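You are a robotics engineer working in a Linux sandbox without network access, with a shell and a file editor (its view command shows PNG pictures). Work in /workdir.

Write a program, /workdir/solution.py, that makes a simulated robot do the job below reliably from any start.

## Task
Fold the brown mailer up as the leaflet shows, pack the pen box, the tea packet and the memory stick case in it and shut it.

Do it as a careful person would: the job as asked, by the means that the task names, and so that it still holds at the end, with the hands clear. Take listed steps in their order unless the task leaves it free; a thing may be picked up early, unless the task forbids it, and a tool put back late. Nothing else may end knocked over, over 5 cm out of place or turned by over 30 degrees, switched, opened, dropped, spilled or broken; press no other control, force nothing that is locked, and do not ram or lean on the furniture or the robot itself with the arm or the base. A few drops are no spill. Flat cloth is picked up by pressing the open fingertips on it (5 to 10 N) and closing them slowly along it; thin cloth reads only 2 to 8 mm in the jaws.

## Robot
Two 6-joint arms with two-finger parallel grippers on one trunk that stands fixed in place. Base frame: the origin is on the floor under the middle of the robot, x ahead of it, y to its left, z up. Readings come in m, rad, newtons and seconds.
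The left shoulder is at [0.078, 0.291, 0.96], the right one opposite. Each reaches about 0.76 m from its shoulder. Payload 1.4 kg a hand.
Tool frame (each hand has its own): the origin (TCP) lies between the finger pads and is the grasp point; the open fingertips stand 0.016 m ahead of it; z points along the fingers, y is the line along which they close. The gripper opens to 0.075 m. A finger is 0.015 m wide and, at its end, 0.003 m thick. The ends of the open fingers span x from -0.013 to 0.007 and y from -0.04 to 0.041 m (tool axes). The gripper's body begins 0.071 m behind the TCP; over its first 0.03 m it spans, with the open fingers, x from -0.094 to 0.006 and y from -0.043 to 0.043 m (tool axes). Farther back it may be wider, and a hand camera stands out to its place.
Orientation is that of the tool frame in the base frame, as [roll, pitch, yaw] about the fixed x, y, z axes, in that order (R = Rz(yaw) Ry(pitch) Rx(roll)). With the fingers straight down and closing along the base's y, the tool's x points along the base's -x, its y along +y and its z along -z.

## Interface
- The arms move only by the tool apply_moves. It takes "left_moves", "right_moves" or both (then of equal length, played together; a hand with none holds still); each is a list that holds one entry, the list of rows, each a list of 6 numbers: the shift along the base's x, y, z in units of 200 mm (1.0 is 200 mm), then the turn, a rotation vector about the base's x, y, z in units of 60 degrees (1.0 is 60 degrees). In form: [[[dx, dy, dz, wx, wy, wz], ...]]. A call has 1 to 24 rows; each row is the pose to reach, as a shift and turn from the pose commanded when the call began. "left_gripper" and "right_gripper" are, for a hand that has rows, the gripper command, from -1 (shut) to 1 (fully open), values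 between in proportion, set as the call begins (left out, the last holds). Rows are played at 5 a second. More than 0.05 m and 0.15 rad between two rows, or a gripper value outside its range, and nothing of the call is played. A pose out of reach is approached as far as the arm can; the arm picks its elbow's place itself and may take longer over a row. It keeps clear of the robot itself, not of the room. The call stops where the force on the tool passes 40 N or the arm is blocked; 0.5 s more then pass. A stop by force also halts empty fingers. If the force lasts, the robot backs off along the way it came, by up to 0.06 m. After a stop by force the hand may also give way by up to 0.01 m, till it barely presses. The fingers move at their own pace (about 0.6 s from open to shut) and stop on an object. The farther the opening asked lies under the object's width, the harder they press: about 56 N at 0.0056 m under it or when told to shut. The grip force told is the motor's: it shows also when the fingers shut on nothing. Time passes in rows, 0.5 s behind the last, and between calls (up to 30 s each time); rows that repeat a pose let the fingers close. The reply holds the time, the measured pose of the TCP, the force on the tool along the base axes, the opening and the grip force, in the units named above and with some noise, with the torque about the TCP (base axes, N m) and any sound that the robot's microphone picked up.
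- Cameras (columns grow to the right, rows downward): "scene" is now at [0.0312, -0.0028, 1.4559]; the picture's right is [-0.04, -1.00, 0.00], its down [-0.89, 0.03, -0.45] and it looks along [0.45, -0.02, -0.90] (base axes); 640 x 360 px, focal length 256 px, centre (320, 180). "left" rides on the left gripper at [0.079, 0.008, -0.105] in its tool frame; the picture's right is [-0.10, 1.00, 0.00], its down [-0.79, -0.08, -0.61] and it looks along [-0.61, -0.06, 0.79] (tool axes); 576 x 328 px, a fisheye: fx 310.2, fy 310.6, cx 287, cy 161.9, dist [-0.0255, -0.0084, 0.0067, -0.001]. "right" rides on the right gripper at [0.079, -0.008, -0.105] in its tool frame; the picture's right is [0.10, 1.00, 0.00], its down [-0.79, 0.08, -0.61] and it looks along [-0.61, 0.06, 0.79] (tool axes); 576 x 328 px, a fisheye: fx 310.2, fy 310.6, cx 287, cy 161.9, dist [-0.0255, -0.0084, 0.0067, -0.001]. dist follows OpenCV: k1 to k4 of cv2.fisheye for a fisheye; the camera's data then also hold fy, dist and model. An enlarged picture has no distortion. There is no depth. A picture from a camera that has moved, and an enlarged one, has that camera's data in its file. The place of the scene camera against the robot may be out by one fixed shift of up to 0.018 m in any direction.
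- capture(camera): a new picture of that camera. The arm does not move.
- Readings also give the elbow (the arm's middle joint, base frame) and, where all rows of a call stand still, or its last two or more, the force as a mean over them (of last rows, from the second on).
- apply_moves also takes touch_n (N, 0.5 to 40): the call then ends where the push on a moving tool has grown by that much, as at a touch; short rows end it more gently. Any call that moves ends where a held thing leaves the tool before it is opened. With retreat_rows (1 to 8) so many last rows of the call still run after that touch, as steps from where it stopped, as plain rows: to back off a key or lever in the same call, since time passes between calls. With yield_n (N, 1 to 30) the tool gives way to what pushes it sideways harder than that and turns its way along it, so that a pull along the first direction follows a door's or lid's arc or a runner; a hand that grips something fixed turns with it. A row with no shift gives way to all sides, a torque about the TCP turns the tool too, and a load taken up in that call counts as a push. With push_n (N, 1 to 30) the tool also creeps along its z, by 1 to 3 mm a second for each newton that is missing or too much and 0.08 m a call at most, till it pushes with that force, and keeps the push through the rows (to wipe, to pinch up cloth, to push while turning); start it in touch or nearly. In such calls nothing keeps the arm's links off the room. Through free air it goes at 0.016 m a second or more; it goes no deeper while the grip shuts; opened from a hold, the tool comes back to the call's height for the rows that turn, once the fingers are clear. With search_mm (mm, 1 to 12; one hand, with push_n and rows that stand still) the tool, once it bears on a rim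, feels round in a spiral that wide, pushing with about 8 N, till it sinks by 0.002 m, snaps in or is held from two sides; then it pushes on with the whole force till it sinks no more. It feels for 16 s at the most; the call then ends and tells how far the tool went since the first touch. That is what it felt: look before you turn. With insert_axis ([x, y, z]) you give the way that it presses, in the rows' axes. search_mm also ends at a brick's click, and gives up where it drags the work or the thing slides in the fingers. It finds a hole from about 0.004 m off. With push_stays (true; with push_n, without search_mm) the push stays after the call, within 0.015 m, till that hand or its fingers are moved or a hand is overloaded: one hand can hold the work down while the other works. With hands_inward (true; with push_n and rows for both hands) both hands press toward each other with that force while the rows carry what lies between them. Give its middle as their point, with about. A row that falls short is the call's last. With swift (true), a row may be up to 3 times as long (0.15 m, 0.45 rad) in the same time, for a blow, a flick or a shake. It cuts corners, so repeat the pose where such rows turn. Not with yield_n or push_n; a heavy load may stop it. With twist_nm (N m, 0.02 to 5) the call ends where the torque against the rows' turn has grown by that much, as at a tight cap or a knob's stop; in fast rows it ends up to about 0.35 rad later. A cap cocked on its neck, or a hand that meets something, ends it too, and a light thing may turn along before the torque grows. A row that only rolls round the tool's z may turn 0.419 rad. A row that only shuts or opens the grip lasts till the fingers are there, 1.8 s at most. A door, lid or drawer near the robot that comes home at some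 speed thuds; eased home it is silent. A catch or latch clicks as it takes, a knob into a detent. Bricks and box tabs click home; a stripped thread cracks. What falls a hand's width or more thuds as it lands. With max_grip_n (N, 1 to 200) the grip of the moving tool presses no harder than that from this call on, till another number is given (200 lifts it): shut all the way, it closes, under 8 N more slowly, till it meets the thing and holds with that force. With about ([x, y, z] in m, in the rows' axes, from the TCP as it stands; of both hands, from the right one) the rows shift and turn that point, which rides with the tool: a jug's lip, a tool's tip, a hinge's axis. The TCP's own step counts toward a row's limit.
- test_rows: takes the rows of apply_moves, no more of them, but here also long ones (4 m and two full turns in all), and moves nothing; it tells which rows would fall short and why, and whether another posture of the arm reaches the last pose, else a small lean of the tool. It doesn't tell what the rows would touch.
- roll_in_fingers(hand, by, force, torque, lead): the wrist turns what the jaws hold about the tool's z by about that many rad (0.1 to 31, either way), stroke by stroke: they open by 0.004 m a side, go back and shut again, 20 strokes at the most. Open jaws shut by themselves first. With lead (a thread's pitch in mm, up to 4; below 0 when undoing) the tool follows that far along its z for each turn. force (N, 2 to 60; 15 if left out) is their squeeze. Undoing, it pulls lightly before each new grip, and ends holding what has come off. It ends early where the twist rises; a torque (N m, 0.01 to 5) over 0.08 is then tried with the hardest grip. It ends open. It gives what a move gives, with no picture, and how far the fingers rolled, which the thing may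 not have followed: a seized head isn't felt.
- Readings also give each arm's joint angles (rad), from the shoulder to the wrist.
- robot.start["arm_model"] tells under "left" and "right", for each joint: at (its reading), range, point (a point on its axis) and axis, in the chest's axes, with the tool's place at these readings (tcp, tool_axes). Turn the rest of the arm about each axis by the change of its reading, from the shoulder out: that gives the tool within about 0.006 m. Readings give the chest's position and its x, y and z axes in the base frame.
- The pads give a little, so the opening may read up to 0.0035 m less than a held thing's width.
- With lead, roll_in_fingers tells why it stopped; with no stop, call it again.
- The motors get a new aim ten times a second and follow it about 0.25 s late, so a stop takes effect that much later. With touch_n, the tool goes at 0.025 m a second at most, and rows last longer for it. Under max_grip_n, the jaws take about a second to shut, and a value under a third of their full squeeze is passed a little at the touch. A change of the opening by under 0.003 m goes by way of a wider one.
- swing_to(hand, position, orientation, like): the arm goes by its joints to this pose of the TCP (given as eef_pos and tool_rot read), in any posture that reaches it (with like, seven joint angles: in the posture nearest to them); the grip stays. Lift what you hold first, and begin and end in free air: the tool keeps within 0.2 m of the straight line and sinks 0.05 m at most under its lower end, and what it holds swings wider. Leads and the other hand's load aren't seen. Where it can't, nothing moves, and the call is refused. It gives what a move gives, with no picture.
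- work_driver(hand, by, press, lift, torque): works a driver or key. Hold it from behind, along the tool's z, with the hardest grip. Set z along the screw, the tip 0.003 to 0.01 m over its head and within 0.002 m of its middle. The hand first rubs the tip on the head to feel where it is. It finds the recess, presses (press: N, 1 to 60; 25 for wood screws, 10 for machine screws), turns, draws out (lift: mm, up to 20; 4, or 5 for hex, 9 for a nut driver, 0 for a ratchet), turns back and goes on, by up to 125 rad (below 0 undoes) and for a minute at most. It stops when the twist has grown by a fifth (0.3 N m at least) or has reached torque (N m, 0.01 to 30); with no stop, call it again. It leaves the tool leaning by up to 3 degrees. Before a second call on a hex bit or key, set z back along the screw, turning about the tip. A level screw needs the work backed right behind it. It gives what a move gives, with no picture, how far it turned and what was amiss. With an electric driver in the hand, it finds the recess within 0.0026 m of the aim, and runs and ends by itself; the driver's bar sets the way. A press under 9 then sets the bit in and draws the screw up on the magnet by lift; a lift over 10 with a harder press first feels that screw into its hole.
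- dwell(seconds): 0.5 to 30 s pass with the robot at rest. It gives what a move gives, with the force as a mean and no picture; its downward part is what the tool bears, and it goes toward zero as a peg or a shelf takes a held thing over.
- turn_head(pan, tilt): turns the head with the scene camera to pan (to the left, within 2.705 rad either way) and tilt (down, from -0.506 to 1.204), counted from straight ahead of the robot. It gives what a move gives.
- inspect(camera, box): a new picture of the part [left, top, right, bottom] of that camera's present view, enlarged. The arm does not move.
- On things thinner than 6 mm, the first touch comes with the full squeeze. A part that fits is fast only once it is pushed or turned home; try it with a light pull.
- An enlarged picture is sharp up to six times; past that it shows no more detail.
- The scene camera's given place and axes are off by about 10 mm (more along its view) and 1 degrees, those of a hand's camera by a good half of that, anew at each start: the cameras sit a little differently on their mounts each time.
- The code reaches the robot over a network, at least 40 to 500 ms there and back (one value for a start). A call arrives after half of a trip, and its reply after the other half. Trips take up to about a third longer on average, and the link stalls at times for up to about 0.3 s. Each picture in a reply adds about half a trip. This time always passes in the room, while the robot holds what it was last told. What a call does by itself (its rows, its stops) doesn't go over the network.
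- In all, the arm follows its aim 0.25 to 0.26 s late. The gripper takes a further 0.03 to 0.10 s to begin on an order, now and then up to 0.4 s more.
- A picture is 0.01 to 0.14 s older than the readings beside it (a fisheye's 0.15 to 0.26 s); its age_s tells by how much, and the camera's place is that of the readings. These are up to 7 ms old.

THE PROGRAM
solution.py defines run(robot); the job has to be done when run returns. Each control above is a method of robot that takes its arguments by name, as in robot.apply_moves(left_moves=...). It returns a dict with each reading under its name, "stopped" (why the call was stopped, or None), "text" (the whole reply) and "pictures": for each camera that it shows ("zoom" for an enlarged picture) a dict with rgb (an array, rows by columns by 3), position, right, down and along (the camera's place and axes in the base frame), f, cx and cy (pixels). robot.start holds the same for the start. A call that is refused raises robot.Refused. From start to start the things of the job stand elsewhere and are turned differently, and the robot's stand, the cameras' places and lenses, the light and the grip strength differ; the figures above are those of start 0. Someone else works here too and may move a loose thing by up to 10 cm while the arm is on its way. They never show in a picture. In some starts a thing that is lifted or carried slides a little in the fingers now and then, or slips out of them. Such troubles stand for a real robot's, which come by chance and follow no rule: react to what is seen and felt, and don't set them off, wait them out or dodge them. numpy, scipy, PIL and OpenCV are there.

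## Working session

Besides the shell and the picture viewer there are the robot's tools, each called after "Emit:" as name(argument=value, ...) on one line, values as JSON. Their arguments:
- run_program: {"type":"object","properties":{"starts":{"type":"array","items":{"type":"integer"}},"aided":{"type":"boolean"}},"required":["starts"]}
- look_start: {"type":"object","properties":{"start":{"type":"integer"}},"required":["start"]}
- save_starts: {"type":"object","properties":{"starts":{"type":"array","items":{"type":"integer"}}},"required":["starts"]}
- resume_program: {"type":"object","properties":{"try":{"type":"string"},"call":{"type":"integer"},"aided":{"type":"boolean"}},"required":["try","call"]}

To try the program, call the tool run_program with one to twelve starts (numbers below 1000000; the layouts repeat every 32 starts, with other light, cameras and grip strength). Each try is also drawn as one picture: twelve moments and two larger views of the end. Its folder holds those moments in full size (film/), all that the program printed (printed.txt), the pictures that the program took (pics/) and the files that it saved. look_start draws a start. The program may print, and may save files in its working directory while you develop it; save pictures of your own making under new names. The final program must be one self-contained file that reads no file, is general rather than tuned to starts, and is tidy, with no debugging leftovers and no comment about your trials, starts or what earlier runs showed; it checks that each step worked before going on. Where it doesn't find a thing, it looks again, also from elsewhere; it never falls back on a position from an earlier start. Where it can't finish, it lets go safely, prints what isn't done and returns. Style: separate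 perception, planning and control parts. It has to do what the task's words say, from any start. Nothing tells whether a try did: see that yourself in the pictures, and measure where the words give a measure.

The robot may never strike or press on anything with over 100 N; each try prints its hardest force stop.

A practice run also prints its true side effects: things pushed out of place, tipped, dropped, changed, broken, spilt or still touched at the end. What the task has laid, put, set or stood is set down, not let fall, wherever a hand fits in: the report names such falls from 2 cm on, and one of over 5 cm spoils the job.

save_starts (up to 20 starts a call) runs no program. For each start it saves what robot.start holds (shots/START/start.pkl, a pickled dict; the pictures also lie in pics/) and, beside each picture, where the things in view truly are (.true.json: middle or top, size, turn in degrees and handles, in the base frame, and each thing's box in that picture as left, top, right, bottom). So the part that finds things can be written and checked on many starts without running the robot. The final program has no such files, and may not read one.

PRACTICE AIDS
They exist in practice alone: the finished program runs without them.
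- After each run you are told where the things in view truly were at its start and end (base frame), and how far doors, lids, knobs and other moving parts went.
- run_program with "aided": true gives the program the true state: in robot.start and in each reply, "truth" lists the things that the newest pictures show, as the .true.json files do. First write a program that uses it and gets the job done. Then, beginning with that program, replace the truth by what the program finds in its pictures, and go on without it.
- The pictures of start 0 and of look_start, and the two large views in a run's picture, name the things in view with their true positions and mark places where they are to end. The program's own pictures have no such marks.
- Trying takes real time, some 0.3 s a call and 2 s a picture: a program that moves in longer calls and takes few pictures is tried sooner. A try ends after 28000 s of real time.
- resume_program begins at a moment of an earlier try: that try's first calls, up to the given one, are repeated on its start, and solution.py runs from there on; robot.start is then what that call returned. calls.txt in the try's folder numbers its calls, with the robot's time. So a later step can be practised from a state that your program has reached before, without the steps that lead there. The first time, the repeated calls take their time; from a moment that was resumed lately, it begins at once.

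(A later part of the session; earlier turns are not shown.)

```bash
cd /workdir && ls src && wc -l src/* && cat build.py && cat src/m_steps.py
```

```text
a_math.py
b_arm.py
c_model.py
d_sight.py
e_plan.py
m_steps.py
n_end.py
o_things.py
p_job.py
x_dev.py
y_try.py
  105 src/a_math.py
  202 src/b_arm.py
   69 src/c_model.py
  346 src/d_sight.py
   87 src/e_plan.py
  365 src/m_steps.py
  162 src/n_end.py
  157 src/o_things.py
  214 src/p_job.py
  107 src/x_dev.py
    1 src/y_try.py
 1815 total
"""build.py 'a..b;expr' [run call] [-w f1,f2] : dev build;  build.py final"""
import sys,glob,base64,os
def source(): return ''.join(open(f).read() for f in sorted(glob.glob('/workdir/src/[a-w]_*.py')))
def dev(todo,state=b'',offline=False,watch=()):
    extra=''.join(open(f).read() for f in sorted(glob.glob('/workdir/src/[x-z]_*.py')))
    return source()+extra+f"\nTODO={todo!r}\nSTATE={base64.b64encode(state).decode()!r}\nOFFLINE={offline}\nWATCH={watch!r}\n"
if __name__=='__main__':
    a=sys.argv[1:]; state=b''; watch=()
    if '-w' in a: watch=a[a.index('-w')+1].split(','); a=a[:a.index('-w')]
    if len(a)>1:
        d=glob.glob(f'/workdir/runs/{a[1]}' if '_' in a[1] else f'/workdir/runs/{int(a[1]):03d}_*')[0]
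        state=open(f'{d}/state_{int(a[2]):03d}.pkl','rb').read(); print('resume',os.path.basename(d),a[2])
    s=source() if a[0]=='final' else dev(a[0].split(';'),state,watch=watch); compile(s,'solution.py','exec'); open('/workdir/solution.py','w').write(s)


# ---------------------------------------------------------------- control: what the steps share

class Job:
    """The robot, and what is known of the table, the mailer and the things."""

    def __init__(self, robot):
        self.arms = Arms(robot)
        self.eyes = Eyes(robot, self.arms)
        self.table = self.frame = self.stand = None
        self.folds = dict(FLAT)
        self.things = {}
        self.packed = []
        self.attempt = 0

    def side(self, hand):
        return Side(self.arms, hand, self.frame)


def look(job, expected=(), *doubts):
    """Finds the mailer anew. Some folds may be expected to have changed, and some be in doubt within a range."""
    folds = {**job.folds, **dict(expected)}
    for margin, radius, swing in ((16, 60, 12), (60, 180, 45)):
        view = job.eyes.view(np.vstack([corners(job.frame, folds), corners(job.frame, job.folds)]), margin)
        frame, found, share = MailerFinder(view).fit(job.frame, folds, doubts, radius, swing)
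        if share > 0.7:
            job.frame, job.folds = frame, found
            return view
    raise Hitch("the mailer does not look as it should")


def parked(hand):
    return Pose(vec(260, -430 * hand, TABLE + 190), rz(-25 * hand) @ DOWN)


def rest(job, *hands, height=120):
    """Takes the hands up and out of the camera's way."""
    paths = {}
    for hand in hands:
        here = job.arms.pose(hand)
        paths[hand] = [here.shifted(max(TABLE + height - here.p[2], 0) * UP), parked(hand)]
    job.arms.move(paths, step=45)


def lower(arms):
    """Lowers what the right hand carries till it rests on something."""
    arms.carrying = False
    while arms.opening(RIGHT) > 20 and arms.force(RIGHT)[2] > -2.5 and arms.command[RIGHT].of(TIP)[2] > TABLE - 25:
        arms.move({RIGHT: arms.command[RIGHT].shifted(-10 * UP)}, step=10)


def withdraw(job):
    """Lets go of whatever is held and backs both hands away along their fingers."""
    arms = job.arms
    arms.move({hand: arms.pose(hand) for hand in HANDS}, step=10)
    if arms.carrying:
        lower(arms)
    arms.move({}, jaws={hand: min(arms.opening(hand) + 12, 75) for hand in HANDS}, wait=3, max_grip_n=200)
    arms.move({hand: arms.pose(hand).shifted(10 * UP - 50 * arms.pose(hand).R[:, 2]) for hand in HANDS}, step=12)
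    rest(job, *HANDS, height=170)


def pin(job, hand, x, y, axes, force=20):
    """Presses the blank on the table with shut fingers."""
    side = job.side(hand)
    side.move([side.aim(vec(x, y, 90), axes), side.aim(vec(x, y, 15), axes)], jaws=0)
    side.move(side.aim(vec(x, y, 4), axes, vec(0, 0, -force)), step=10)


def unpin(job, hand):
    side = job.side(hand)
    here, axes = side.place(), side.axes()
    side.move([side.aim(here + vec(0, 0, 5), axes), side.aim(here + vec(0, 0, 40), axes)], step=12)


# ---------------------------------------------------------------- control: folding the tray

Flap = namedtuple("Flap", "hinge length stiff")
EAR = Flap(92.5, 49.5, 1.6)
WALL = Flap(54.0, 70.6, 3.0)


def radial(angle):
    return vec(cos(angle), 0, sin(angle)), vec(-sin(angle), 0, cos(angle))


def lift_edge(side, flap, y, axes, push, angle, follow):
    """Creases a flat flap by friction on its cut edge. Returns where its hinge was felt."""
    def aim(point, force=None, tilt=0):
        return side.aim(point, ry(-tilt) @ axes, force, CORNER)

    edge = flap.hinge + flap.length
    side.move([aim(vec(edge + 12, y, 70)), aim(vec(edge + 12, y, 10))], jaws=0)
    side.move(aim(vec(edge + 12, y, 0), vec(0, 0, -3)), step=8)
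    table = side.place(CORNER)[2]
    side.move(aim(vec(edge - 1, y, table), vec(-push - 0.6, 0, -2)), step=6)
    touch = side.place(CORNER)
    hinge = touch - vec(flap.length, 0, 0)
    path = []
    for a in np.linspace(0, angle, 9):
        along, across = radial(a)
        force = -push * along + flap.stiff * np.interp(a, [0, 13], [0, 1]) * across
        path.append(aim(hinge + flap.length * along, force, follow * a))
    side.move(path, step=6)
    top = side.place(CORNER)
    side.move([aim(top + vec(6, 0, 4), None, follow * angle), aim(vec(edge + 12, y, top[2] + 5))], step=12)
    return hinge + vec(0.5 * push - 2, 0, 1.5)


def swing(side, flap, hinge, axes, lean, angles, depth=12):
    """The path on which a finger that leans outward carries a flap round from below."""
    path = []
    for a in angles:
        along, across = radial(a)
        point = hinge + flap.length * along - 3.5 * across - depth * radial(max(100 - lean, a))[0]
        force = flap.stiff * (np.interp(a, [15, 50, 160], [0.3, 1.1, 1.7]) * across - np.interp(a, [30, 70], [1, 0]) * along)
        path.append(side.aim(point, axes, force))
    return path


def slip_under(side, flap, hinge, axes, reach):
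    """Feels for the table beside a creased flap, then slides the fingertips under the flap just clear of the table."""
    edge = hinge + vec(flap.length, 0, 0)
    side.move([side.aim(edge + vec(16, 0, 25), axes), side.aim(edge + vec(12, 0, 0), axes, -1.5 * UP)], jaws=0, step=8)
    edge[2] = side.place()[2] + 1
    side.move([side.aim(edge + vec(12, 0, 0), axes), side.aim(edge - vec(reach, 0, 0), axes, vec(-1, 0, 0))], step=6)


def fold_back_ear(job, hand):
    """Lifts a back ear by its edge, slips a finger under it and folds it right over, so that it stays standing."""
    side = job.side(hand)
    pin(job, -hand, 25, 15, held(out=28))
    hinge = vec(EAR.hinge, 85, 1.5)
    if job.folds[HANDS[hand] + " back ear"] < 11:
        lean, follow = ((0, 0), (0, 0.25), (-5, 0), (5, 0.4), (-9, 0))[job.attempt % 5]
        hinge = lift_edge(side, EAR, 85, held(out=lean - 8, back=12, twist=-14), 5, 50, follow)
    axes = held(out=40)
    slip_under(side, EAR, hinge, axes, 10)
    path = swing(side, EAR, hinge, axes, 40, span(15, 168, 10))
    side.move(path, step=8, wait=5)
    side.move(path[-2:6:-1] + [side.aim(hinge + vec(25, 0, 70), axes)], step=12)
    rest(job, hand)
    unpin(job, -hand)
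    rest(job, -hand)


def front_side(job):
    return Side(job.arms, RIGHT, job.frame @ Pose(np.zeros(3), rz(-90)))


def about(pose, frame, point, rotation):
    """The pose turned about a point, both turn and point given in the frame."""
    centre, R = frame.of(point), frame.R @ rotation @ frame.R.T
    return Pose(centre + R @ (pose.p - centre), R @ pose.R)


def shut_on_card(arms, *hands):
    arms.move({}, jaws=dict.fromkeys(hands, 0), wait=2, max_grip_n=200)
    return all(0.8 < arms.opening(hand) < 8 for hand in hands)


def pinch(side, spot, axes, opening=45, back_off=60):
    """Takes the card between the jaws; after a miss it tries once more, wider and deeper."""
    for wider, deeper in ((0, 0), (16, 6)):
        goal = spot + deeper * axes[:, 2]
        side.move([side.aim(spot - back_off * axes[:, 2], axes), side.aim(goal, axes)], jaws=opening + wider, step=25)
        if np.linalg.norm(side.place() - goal) < 12 and shut_on_card(side.arms, side.hand):
            return
        side.jaws(opening + wider)
    raise Hitch("the jaws missed the card")


def crease_front_wall(job):
    """Holds the front wall on the table and tips the rest of the blank up by an ear."""
    side = job.side(LEFT)
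    pin(job, RIGHT, 45, -82, held(out=30, back=-5, twist=70))
    pinch(side, vec(92.5, 78, 22), held(out=5, back=6), back_off=45)
    start = job.arms.command[LEFT]
    path = [about(start, job.frame, vec(0, -54, 0), rx(a)) for a in span(0, 55, 6)]
    side.move(path, step=14, wait=2)
    side.move(path[:3:-1], step=14)
    unpin(job, RIGHT)
    side.move(path[3::-1] + [start], step=14)
    let_go(job, LEFT)
    rest(job, *HANDS)


def raise_front_wall(job):
    """Slips a finger under the creased front wall and folds it far over, so that it springs back to upright."""
    side = front_side(job)
    pin(job, LEFT, 20, 30, held(out=31, back=5), 22)
    axes = held(10, -22, 178)
    hinge = vec(WALL.hinge, 30, 1.5)
    side.move([side.aim(hinge + vec(85, 0, 60), axes), side.aim(hinge + vec(80, 0, 5), axes)], jaws=0, step=20)
    path = []
    for a in span(10, 130, 10):
        along, across = radial(a)
        force = np.interp(a, [20, 35, 130], [0.5, 3.3, 4.5]) * across - np.interp(a, [45, 90], [5, 0]) * along
        path.append(side.aim(hinge + WALL.length * along - 3.5 * across - 15 * radial(max(90, a))[0], axes, force))
    side.move(path, step=9)
    for a, force in ((145, 12), (155, 17), (163, 18)):
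        along, across = radial(a)
        side.move(side.aim(hinge + 57 * along - 3 * across, axes, force * across), step=8, wait=2)
    side.move(path[:4:-1] + [side.aim(hinge + vec(50, 0, 85), axes)], step=14)
    unpin(job, LEFT)
    rest(job, *HANDS)


def pinch_front_wall(job, hand):
    """Takes the front wall between the jaws, sets the mailer straight by it and presses it on the table."""
    axes = held(out=35, twist=90)
    pinch(job.side(hand), vec(48, -54, 42), axes, back_off=75)
    grip = job.frame.inverse() @ job.arms.pose(hand)
    job.frame = job.stand
    pose = job.frame @ grip
    job.arms.move({hand: [pose.shifted(2 * UP), bearing(job, hand, pose, 12, vec(20 * hand, -54, 0))]}, step=12, swing=4)
    look(job)


def let_go(job, hand, opening=30, back_off=60):
    side = job.side(hand)
    here, axes = side.place(), side.axes()
    side.move(side.aim(here, axes), step=10)
    side.jaws(opening)
    side.move(side.aim(here - back_off * axes[:, 2], axes), step=20)


def fold_front_ear(job, hand):
    """Sweeps a front ear round to the inside while the other hand holds the front wall."""
    pinch_front_wall(job, -hand)
    side = job.side(hand)

    def aim(angle, force=0, lift=0):
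        along, across = vec(cos(angle), sin(angle), 0), vec(-sin(angle), cos(angle), 0)
        axes = held(out=np.interp(angle, [60, 150], [5, 22]), twist=np.clip(angle - 90, -55, 80))
        return side.aim(vec(92.5, -54, 42 + lift) + 33 * along - 4 * across, axes, force * across)

    side.move([aim(-100, 0, 50), aim(-100)], jaws=0, step=25)
    side.move([aim(a, np.interp(a, [-60, 0, 150, 175], [0, 2.5, 3.5, 8])) for a in span(-100, 175, 12)], step=10)
    side.move([aim(a) for a in span(175, 75, 20)] + [aim(75, 0, 50)], step=14)
    rest(job, hand)
    let_go(job, -hand)
    rest(job, -hand)


def strip_end(outer, bend):
    """Where a side strip ends when its outer wall stands at one angle and the rest is bent by another."""
    return (vec(95.7, 0, 1.5) + 71.3 * radial(outer)[0] + 6.6 * radial(outer + bend / 2)[0]
            + 68.4 * radial(outer + bend)[0])


def behind_strip(outer, bend, lean, depth=18):
    """Where a fingertip goes to carry the strip's end, and the way it pushes."""
    along, across = radial(outer + bend)
    return strip_end(outer, bend) - 3.5 * across - depth * radial(max(100 - lean, outer + bend))[0], across


def crease_strip(job, hand):
    """Lifts the mailer by its pinched front wall, slips a finger under a side strip and bends that up."""
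    side, holder = job.side(hand), job.side(-hand)
    holding, level = job.arms.command[-hand], job.arms.pose(-hand)
    axes = held(out=44, back=18)
    job.arms.move({-hand: [level, level.shifted(42 * UP)],
                   hand: [side.aim(vec(265, 0, 90), axes), side.aim(vec(262, 0, 12), axes)]}, jaws={hand: 0}, step=25)
    side.move([side.aim(vec(226, 0, 10), axes), side.aim(vec(222, 0, 6), axes)], step=8)
    holder.move([level, holding], step=10)
    path = []
    for outer in span(0, 92, 8):
        bend = np.interp(outer, [0, 25, 90], [0, 22, 32])
        point, across = behind_strip(outer, bend, 44)
        path.append(side.aim(point, axes, np.interp(outer, [0, 20, 80, 92], [0.5, 1.2, 1.5, 2.5]) * across
                             - np.interp(outer, [20, 45], [1.5, 0]) * radial(outer)[0]))
    side.move(path, step=12, wait=2)
    side.move(path[:4:-1] + [side.aim(vec(235, 0, 95), axes), side.aim(vec(235, 0, 170), axes)], step=20)
    rest(job, hand)


def bearing(job, hand, pose, force, point):
    """The command with which a hand that holds the mailer presses it down at a point."""
    return pushing(hand, pose, -force * UP, pose.local(job.frame.of(point)))


def hold_back_wall_up(job):
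    """Swings the back wall up by its left ear, in strokes with a new grip each, and keeps it there."""
    side, hinge = job.side(LEFT), vec(92.5, 54, 1.5)
    pin(job, RIGHT, 30, -5, held(out=14, back=22), 14)
    angle = job.folds["back wall"]
    for goal, lean, reach in ((58, 3, 40), (84, -3, 44), (87, -7, 46)):
        pinch(side, hinge + rx(angle) @ vec(0, reach, 18), held(out=3, back=lean), opening=30, back_off=42)
        start = job.arms.command[LEFT]

        def stroke(first, last):
            return [about(start, job.frame, hinge, rx(a - angle)) for a in span(first, last, 6)]

        side.move(stroke(angle, goal), step=12, wait=1)
        if goal < 87:
            slack = 0.5 * (goal - 15)
            side.move(stroke(goal, slack), step=14)
            let_go(job, LEFT, 30, 35)
            angle = slack
    job.arms.move({LEFT: bearing(job, LEFT, job.arms.pose(LEFT), 14, vec(-35, 37, 0))}, step=10)
    unpin(job, RIGHT)
    rest(job, RIGHT)
    trim_back_wall(job)


def trim_back_wall(job, goal=86):
    """Sets the held back wall just short of upright, where the side strip passes in front of the lid's wing."""
    start, total = job.arms.command[LEFT], 0
    for _ in range(5):
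        look(job, {"back wall": 87}, {"back wall": (64, 102)})
        if abs(job.folds["back wall"] - goal) <= 2:
            return
        total = np.clip(total + goal - job.folds["back wall"], -14, 8)
        job.arms.move({LEFT: about(start, job.frame, vec(0, 54, 0), rx(total))}, step=10)
    if not 81 <= job.folds["back wall"] <= 90:
        raise Hitch("the back wall is not up")


def roll(job, hand):
    """Stands a side wall up, rolls its inner wall over the ears and squeezes the tabs home.
    Backs off and returns False if the wall catches on its way up."""
    side = job.side(hand)

    def aim(outer, bend, lean, opening, force=2.0):
        point, across = behind_strip(outer, bend, lean)
        return side.aim(point, held(out=lean, back=30), force * across, vec(0, opening / 2 + 1.5, 16))

    first = aim(38, 5, 15, 75, 0)
    side.move([first.shifted(70 * UP), first], jaws=75, step=30)
    rise = [aim(a, np.interp(a, [45, 90], [8, 30]), 15, 75, np.interp(a, [45, 70], [0, 1.5])) for a in span(38, 90, 9)]
    side.move(rise, step=12)
    if np.linalg.norm(side.force()) > 7:
        side.move(rise[::-1] + [first.shifted(job.frame.R @ vec(30 * hand, 0, 0)), first.shifted(90 * UP)], step=20)
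        rest(job, hand)
        return False
    for opening, bends, leans in ((75, (30, 80), (15, 20)), (62, (80, 115), (20, 10)), (46, (115, 145), (10, 4)),
                                  (28, (145, 165), (4, 0))):
        side.move([aim(90, b, np.interp(b, bends, leans), opening) for b in span(*bends, 9)], jaws=opening, step=9)

    def palm(height, press=0, back=38):
        return side.aim(vec(92.4, -28, height), held(back=back), vec(0, 0, -press), PALM)

    before = job.arms.clicks
    for _ in range(4):
        side.move(palm(SQ[0], back=SQ[1]), jaws=28, step=10)
        side.jaws(0, max_grip_n=200)
        if job.arms.opening(hand) > 13:
            side.move(palm(104, back=30), jaws=0, step=4, max_grip_n=10)
        if job.arms.opening(hand) < 13:
            break
    side.jaws(0, max_grip_n=4)
    side.move(palm(90), step=10)
    side.move(palm(78, 2), step=3)
    for press, opening in ((12, 0), (12, 13), (12, 0), (20, 0), (20, 13), (20, 0), (28, 0)):
        side.move(palm(78, press), jaws=opening, step=10, wait=4)
        if job.arms.clicks >= before + 2:
            break
    side.move(palm(76, 16), step=10, wait=1)
    side.move(side.aim(side.place(), side.axes()), step=10)
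    side.move(palm(92), jaws=26, step=10, max_grip_n=200)
    side.move(palm(165).shifted(job.frame.R @ vec(0, -25, 0)), step=20)
    rest(job, hand)
    return True
```

```bash
cd /workdir && cat src/p_job.py && cat src/n_end.py
```

```text
# ---------------------------------------------------------------- the job, stage by stage

def persist(job, goal, done, act, check=look, tries=3):
    """Acts and checks until a goal is met."""
    trouble = "it did not hold"
    for job.attempt in range(tries):
        if done():
            return
        try:
            act()
        except Hitch as hitch:
            trouble = hitch
            withdraw(job)
        check(job)
    if not done():
        raise Failed(f"{goal}: {trouble}")


def insist(job, goal, act, check=look, tries=3):
    """Acts until that goes through without a hitch."""
    done = []
    persist(job, goal, lambda: done, lambda: done.append(act()), check, tries)


def bend(job, name, least, act, expected, tries=3):
    """Acts until a crease is seen to keep at least this angle."""
    persist(job, f"folding the {name}", lambda: job.folds[name] >= least, act,
            lambda job: look(job, {name: expected}, {name: (min(job.folds[name], 0) - 10, expected + 34)}), tries)


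def off_stand(job, distance, angle):
    return np.linalg.norm(job.frame.p - job.stand.p) > distance or abs(wrap(job.frame.yaw - job.stand.yaw)) > angle


def survey(job):
    """Finds the blank, the table and the things, and matches the camera to the right hand."""
    rest(job, *HANDS, height=200)
    for pan, tilt in ((0.08, 1.1), (0.35, 1.0), (-0.25, 1.0), (0.08, 0.85)):
        view = job.eyes.turn(pan, tilt)
        job.frame = job.eyes.learn(MailerFinder(view).locate(on_table(420, 100, -90), FLAT, 330, 180))
        if job.frame:
            break
    else:
        raise Failed("the flat mailer was not found")

    insist(job, "matching the camera to the hand",
           lambda: match_fingertips(job, {RIGHT: touch_spots(job.frame)[job.attempt]}), lambda job: None)
    view = job.eyes.marked(job.eyes.whole)
    job.table = find_table(view, view.colours(job.eyes.card_light))
    if not job.table:
        raise Failed("the table's edges were not found")
    job.stand = choose_stand(job.table)
    find_things(job)


def make_room(job):
    room = work_room(job.table, job.frame, job.stand)

    def in_the_way():
        return [name for name, pose in job.things.items() if lies_on(job.table.area, room, name, pose)]

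    persist(job, "clearing the table", lambda: not in_the_way(),
            lambda: put_aside(job, in_the_way()[job.attempt // 3 % len(in_the_way())], room), find_things, tries=8)


def place_blank(job):
    look(job)
    persist(job, "placing the blank", lambda: not off_stand(job, 20, 6), lambda: slide(job, job.stand), tries=4)
    job.frame = job.eyes.learn(job.frame) or job.frame
    insist(job, "matching the camera to the hands",
           lambda: match_fingertips(job, {hand: job.side(hand).aim(vec(48, 15, CARD), held(out=28)) for hand in HANDS}),
           lambda job: None)
    persist(job, "placing the blank", lambda: not off_stand(job, 9, 3), lambda: slide(job, job.stand), tries=4)


def fold_back_ears(job):
    for hand in (RIGHT, LEFT):
        bend(job, HANDS[hand] + " back ear", 75, lambda: fold_back_ear(job, hand), 90, tries=6)


def fold_front_wall(job):
    bend(job, "front wall", 14, lambda: crease_front_wall(job), 22)
    job.folds.update({name + " front ear": -39 for name in HANDS.values()})
    bend(job, "front wall", 82, lambda: raise_front_wall(job), 90)


def fold_front_ears(job):
    for hand in (RIGHT, LEFT):
        bend(job, HANDS[hand] + " front ear", 78, lambda: fold_front_ear(job, hand), 92)


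def crease_side(job, hand):
    def act():
        pinch_front_wall(job, -hand)
        crease_strip(job, hand)
        if hand == RIGHT:
            let_go(job, LEFT)
            rest(job, LEFT)

    bend(job, HANDS[hand] + " outer wall", 30, act, 46)


def roll_side(job, hand):
    """Rolls a side wall in while the other hand holds the mailer, and checks that it is locked."""
    name = HANDS[hand]
    before = job.arms.clicks
    try:
        for _ in range(3):
            if roll(job, hand):
                break
            if hand == RIGHT:
                trim_back_wall(job, 84)
            else:
                look(job)
        let_go(job, -hand)
        rest(job, -hand)
    except Hitch:
        withdraw(job)
    look(job, {f"{name} outer wall": 90, f"{name} wall top": 90, f"{name} inner wall": 90},
         {f"{name} outer wall": (40, 92), "back wall": (76, 92)})
    if job.arms.clicks == before or job.folds[name + " outer wall"] < 80:
        raise Failed(f"the {name} wall's tabs did not click home")
    job.folds.update({f"{name} {part}": 90 for part in ("outer wall", "front ear", "back ear")})


def crease_right_side(job):
    crease_side(job, RIGHT)


def fold_right_side(job):
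    insist(job, "raising the back wall", lambda: hold_back_wall_up(job), lambda job: look(job, {}, {"back wall": (0, 50)}))
    roll_side(job, RIGHT)


def fold_left_side(job):
    crease_side(job, LEFT)
    roll_side(job, LEFT)


def pack(job):
    def check(job):
        look(job)
        find_things(job)
        job.packed += [name for name, pose in job.things.items() if (np.abs(job.frame.local(pose.p)[:2]) < (80, 60)).all()]

    find_things(job)
    for name in THINGS:
        persist(job, f"packing the {name}", lambda: name in job.packed, lambda: put_in(job, name), check, tries=5)


def straighten(job):
    def act():
        pinch_front_wall(job, LEFT)
        let_go(job, LEFT)
        rest(job, LEFT)

    persist(job, "setting the tray straight", lambda: not off_stand(job, 20, 5), act)


def bend_tuck(job):
    straighten(job)
    persist(job, "bending the tuck flap", lambda: job.folds["tuck"] >= 38, lambda: crease_tuck(job),
            lambda job: look(job, {"tuck": 47}, {"lid": (-8, 8), "tuck": (0, 64)}))


def bend_wings(job):
    def outside():
        return [hand for hand, name in HANDS.items() if job.folds[name + " wing"] < 68]

    def act():
        if len(outside()) == 1:
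            lift_lid(job, *outside())
        else:
            wings_in(job)

    def check(job):
        look(job, {"lid": 34, "left wing": 85, "right wing": 85}, {"lid": (0, 60), "tuck": (28, 64)},
             {"left wing": (0, 92)}, {"right wing": (0, 92)})

    straighten(job)
    persist(job, "turning the wings in", lambda: not outside(), act, check, tries=6)


def shut(job):
    """The lid stays down past its crease's own rest only with the tuck flap inside."""
    def check(job):
        view = look(job, {"lid": 90, "tuck": 88}, {"lid": (24, 58), "tuck": (32, 64)})
        if job.folds["lid"] > 47:
            job.folds["lid"] = find_lid_crease(view, job.frame, job.folds)

    def act():
        if job.folds["lid"] > 47:
            press_lid(job)
        else:
            tuck_in(job)

    persist(job, "shutting the lid", lambda: lid_angle(job) > 81 and job.attempt > 1, act, check, tries=6)


STAGES = [survey, make_room, place_blank, fold_back_ears, fold_front_wall, fold_front_ears, crease_right_side,
          fold_right_side, fold_left_side, pack, bend_tuck, bend_wings, shut]


def run(robot):
    job = Job(robot)
    for done, stage in enumerate(STAGES):
        try:
            stage(job)
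        except (Failed, robot.Refused) as failure:
            print(f"Stopped: {failure}. Not done:", ", ".join(rest.__name__.replace("_", " ") for rest in STAGES[done:]))
            withdraw(job)
            return


# ---------------------------------------------------------------- control: shutting the lid

def lid_at(angle, wall=83):
    return Pose(vec(0, 54, 1.5) + rx(wall) @ vec(0, 70.8, 0), rx(angle))


def wing_at(lid, angle):
    return lid @ Pose(vec(84.6, 0, 0), rz(-angle))


def tuck_at(lid, angle):
    return lid @ Pose(vec(0, 0, 103.4), rx(angle))


def both(job, aim, stations, jaws=None, **options):
    paths = {hand: [aim(job.side(hand), *station) for station in stations] for hand in HANDS}
    job.arms.move(paths, jaws=None if jaws is None else {hand: jaws for hand in HANDS}, **options)


def by_wing(job, side, lid, angle, press=0, slid=0, pull=0, back_off=0):
    """The command for a hand that has a wing between its jaws, with the tray slid back and pressed on the table."""
    axes = held(out=54, twist=90)
    frame = lid_at(lid).shifted(vec(0, slid, 0))
    wing = wing_at(frame, angle)
    pose = side.aim(wing.of(vec(47, 0, 57) - back_off * axes[:, 2]), wing.R @ axes)
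    hinge = job.frame.of((frame.p + vec(80, 0, 0)) * side.mirror)
    return pushing(side.hand, pose, job.frame.R @ vec(0, -pull, -press), pose.local(hinge))


def lid_angle(job):
    """How far the lid leans forward from upright."""
    return job.folds["lid"] + job.folds["back wall"] - 90


def take_wings(job, *hands):
    def path(hand):
        return [by_wing(job, job.side(hand), lid_angle(job), job.folds[HANDS[hand] + " wing"], back_off=back_off) for back_off in (50, 0)]

    job.arms.move({hand: path(hand) for hand in hands}, jaws=dict.fromkeys(hands, 45), step=25)
    if not shut_on_card(job.arms, *hands):
        raise Hitch("the jaws missed a wing")


def crease_tuck(job, peak=96):
    """Pinches the tuck flap and tips it forward while the other hand holds the lid by a wing."""
    holder, side = job.side(LEFT), job.side(RIGHT)
    take_wings(job, LEFT)
    holder.move(by_wing(job, holder, -5, 0, 3, pull=1))
    axes = held(out=44, twist=90)

    def lid(angle):
        return np.interp(angle, [50, peak], [-5, -13])

    def aim(angle, back_off=0):
        tuck = tuck_at(lid_at(lid(angle)), angle)
        return side.aim(tuck.of(vec(0, 0, 44) - back_off * axes[:, 2]), tuck.R @ axes)

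    def bend(angles, **options):
        job.arms.move({LEFT: [by_wing(job, holder, lid(a), 0, 3, pull=1) for a in angles],
                       RIGHT: [aim(a) for a in angles]}, **options)

    start = max(job.folds["tuck"], 12)
    side.move([aim(start, 50), aim(start)], jaws=65, step=25)
    if not shut_on_card(job.arms, RIGHT):
        raise Hitch("the jaws missed the tuck flap")
    bend(span(start, peak, 8), wait=1)
    bend(span(peak, peak / 2, 8))
    side.jaws(36)
    side.move(aim(peak / 2, 55), step=20)
    let_go(job, LEFT, 40, 50)
    rest(job, *HANDS)


def wings_in(job, peak=68, lifted=7, lowered=27):
    """Creases the lid, turns both wings square and lets the lid down till the side walls hold them.
    The tray is slid back meanwhile, for the sake of the wrists."""
    start, turned = lid_angle(job), np.mean([job.folds[name + " wing"] for name in HANDS.values()])
    back = (job.frame.p - job.stand.p)[0]
    closer = (job.arms.offset[LEFT] - job.arms.offset[RIGHT])[1]
    square = min(90 + math.degrees((2 * 84.6 - closer - WRIST_GAP) / 380), 95)

    def aim(side, lid, angle, press, slid=60, sway=0, back_off=0):
        return by_wing(job, side, lid, angle + sway * side.hand, press, slid - back, back_off=back_off)

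    take_wings(job, *HANDS)
    both(job, aim, [(start, a, 2, back) for a in span(turned + 1, 0, 8)]
         + [(t, 0, 2, np.interp(t, [5, peak], [back, 80])) for t in span(start, peak, 7)], wait=1)
    both(job, aim, [(t, 0, 3, np.interp(t, [lifted, peak], [60, 80])) for t in span(peak, lifted, 7)]
         + [(lifted, a, 2.5) for a in span(0, square, 8)], wait=1)
    both(job, aim, [(t, square, 2.5, 60, sway) for t, sway in ((13, 0), (19, 0), (22, 4), (24, -4), (26, 2), (lowered, 0))], step=10, swing=4)
    both(job, aim, [(lowered, 90, 0)], jaws=12, wait=2)
    both(job, aim, [(lowered, 90, 0, 60, 0, 28)], step=15)
    job.frame = job.frame.shifted(job.frame.R @ vec(0, 60 - back, 0))
    job.arms.move({hand: job.side(hand).aim(vec(165, -40, 150), held(out=20, back=30, twist=30)) for hand in HANDS}, step=20)
    rest(job, *HANDS)


def lift_lid(job, hand):
    """Stands the lid up again by the wing that is still outside."""
    side, angle = job.side(hand), job.folds[HANDS[hand] + " wing"]
    take_wings(job, hand)
    side.move([by_wing(job, side, t, angle, 4) for t in span(lid_angle(job), 0, 6)], wait=2)
    let_go(job, hand, 30, 40)
    rest(job, hand)


def tuck_in(job):
    """Swings the tuck flap behind the front wall with one finger and takes the lid down with the other,
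    while the second hand backs the box up."""
    stop, guide = job.side(LEFT), job.side(RIGHT)
    opening = 58
    lid, tuck = lid_angle(job), job.folds["tuck"]

    def steer(lid, angle, reach, tilt, force, press=0, lift=0):
        flap = tuck_at(lid_at(lid), angle)
        point = flap.of(vec(0, np.interp(angle, [50, 100], [5, 2.5]) + lift, reach))
        return guide.aim(point, rx(tilt) @ held(out=28, twist=90), flap.R @ vec(0, -force, -force * np.interp(angle, [75, 108], [0.45, 0])) - press * UP,
                         vec(0, opening / 2 + 1, 16))

    def back_up(force=0, aside=0, behind=0, lift=0):
        return stop.aim(vec(aside - 10, 70 + behind, 56 + lift), held(out=50, back=-2, twist=90), vec(0, -force, 0))

    def follow(*stations):
        job.arms.move({LEFT: [back_up(max(station[4] - 1, 0)) for station in stations],
                       RIGHT: [steer(*station) for station in stations]}, step=7)

    stop.move([back_up(0, 170, 0, 70), back_up(0, 100, 20, 50), back_up(0, 0, 15), back_up()], jaws=0, step=25)
    over = steer(lid, tuck, 54, 16, 0, 0, 30)
    guide.move([over.shifted(job.frame.R @ vec(130, 0, 0)), over, steer(lid, tuck, 54, 16, 0, 0, 8)], jaws=opening, step=25)
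    follow((lid + 1, tuck, 54, 16, 0.2), (37, 58, 53, 22, 0.6))
    follow((42, 68, 51, 29, 1.4), (43, 78, 49, 31, 2.2))
    follow((43, 88, 47, 30, 3), (44, 98, 44, 26, 3.6))
    follow((47, 108, 42, 17, 3.8))
    follow((55, 108, 42, 16, 3, 2), (62, 108, 42, 22, 2.5, 3), (69, 108, 42, 29, 2, 3.5))
    rear, axes = guide.place(vec(0, -opening / 2, 16)), guide.axes()
    for tilt, opening in ((-13, opening), (-22, 75)):
        job.arms.move({LEFT: back_up(), RIGHT: guide.aim(rear, rx(tilt) @ axes, vec(0, 0, -3), vec(0, -opening / 2, 16))},
                      jaws={RIGHT: opening}, step=8, swing=5)
    guide.move(guide.aim(guide.place() + vec(25, -10, 70), guide.axes()), step=15)
    stop.move([back_up(0, 0, 15), back_up(0, 100, 20, 60)], step=20)
    rest(job, *HANDS, height=150)


def press_lid(job, level=88):
    """Presses the lid down till the fingertip is felt to be level with the walls."""
    side = job.side(RIGHT)
    axes = held(out=4, back=10, twist=90)

    def on_lid(lid, lift=0):
        return lid_at(lid).of(vec(15, 1.5 + lift, 84))

    side.move([side.aim(on_lid(60, 45), axes), side.aim(on_lid(60, 10), axes)], jaws=0, step=20)
    side.move([side.aim(on_lid(t), axes, -2 * UP) for t in span(60, level - 4, 6)], step=6, wait=2)
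    for _ in range(10):
        left = side.place()[2] - on_lid(level)[2]
        if left < 1 or side.force()[2] < -16:
            break
        side.move(job.arms.command[RIGHT].shifted(-min(left + 0.5, 8) * UP), step=4, wait=2)
    side.move([side.aim(on_lid(level, 5), axes), side.aim(on_lid(level, 60), axes)], step=10)
    rest(job, RIGHT)
```

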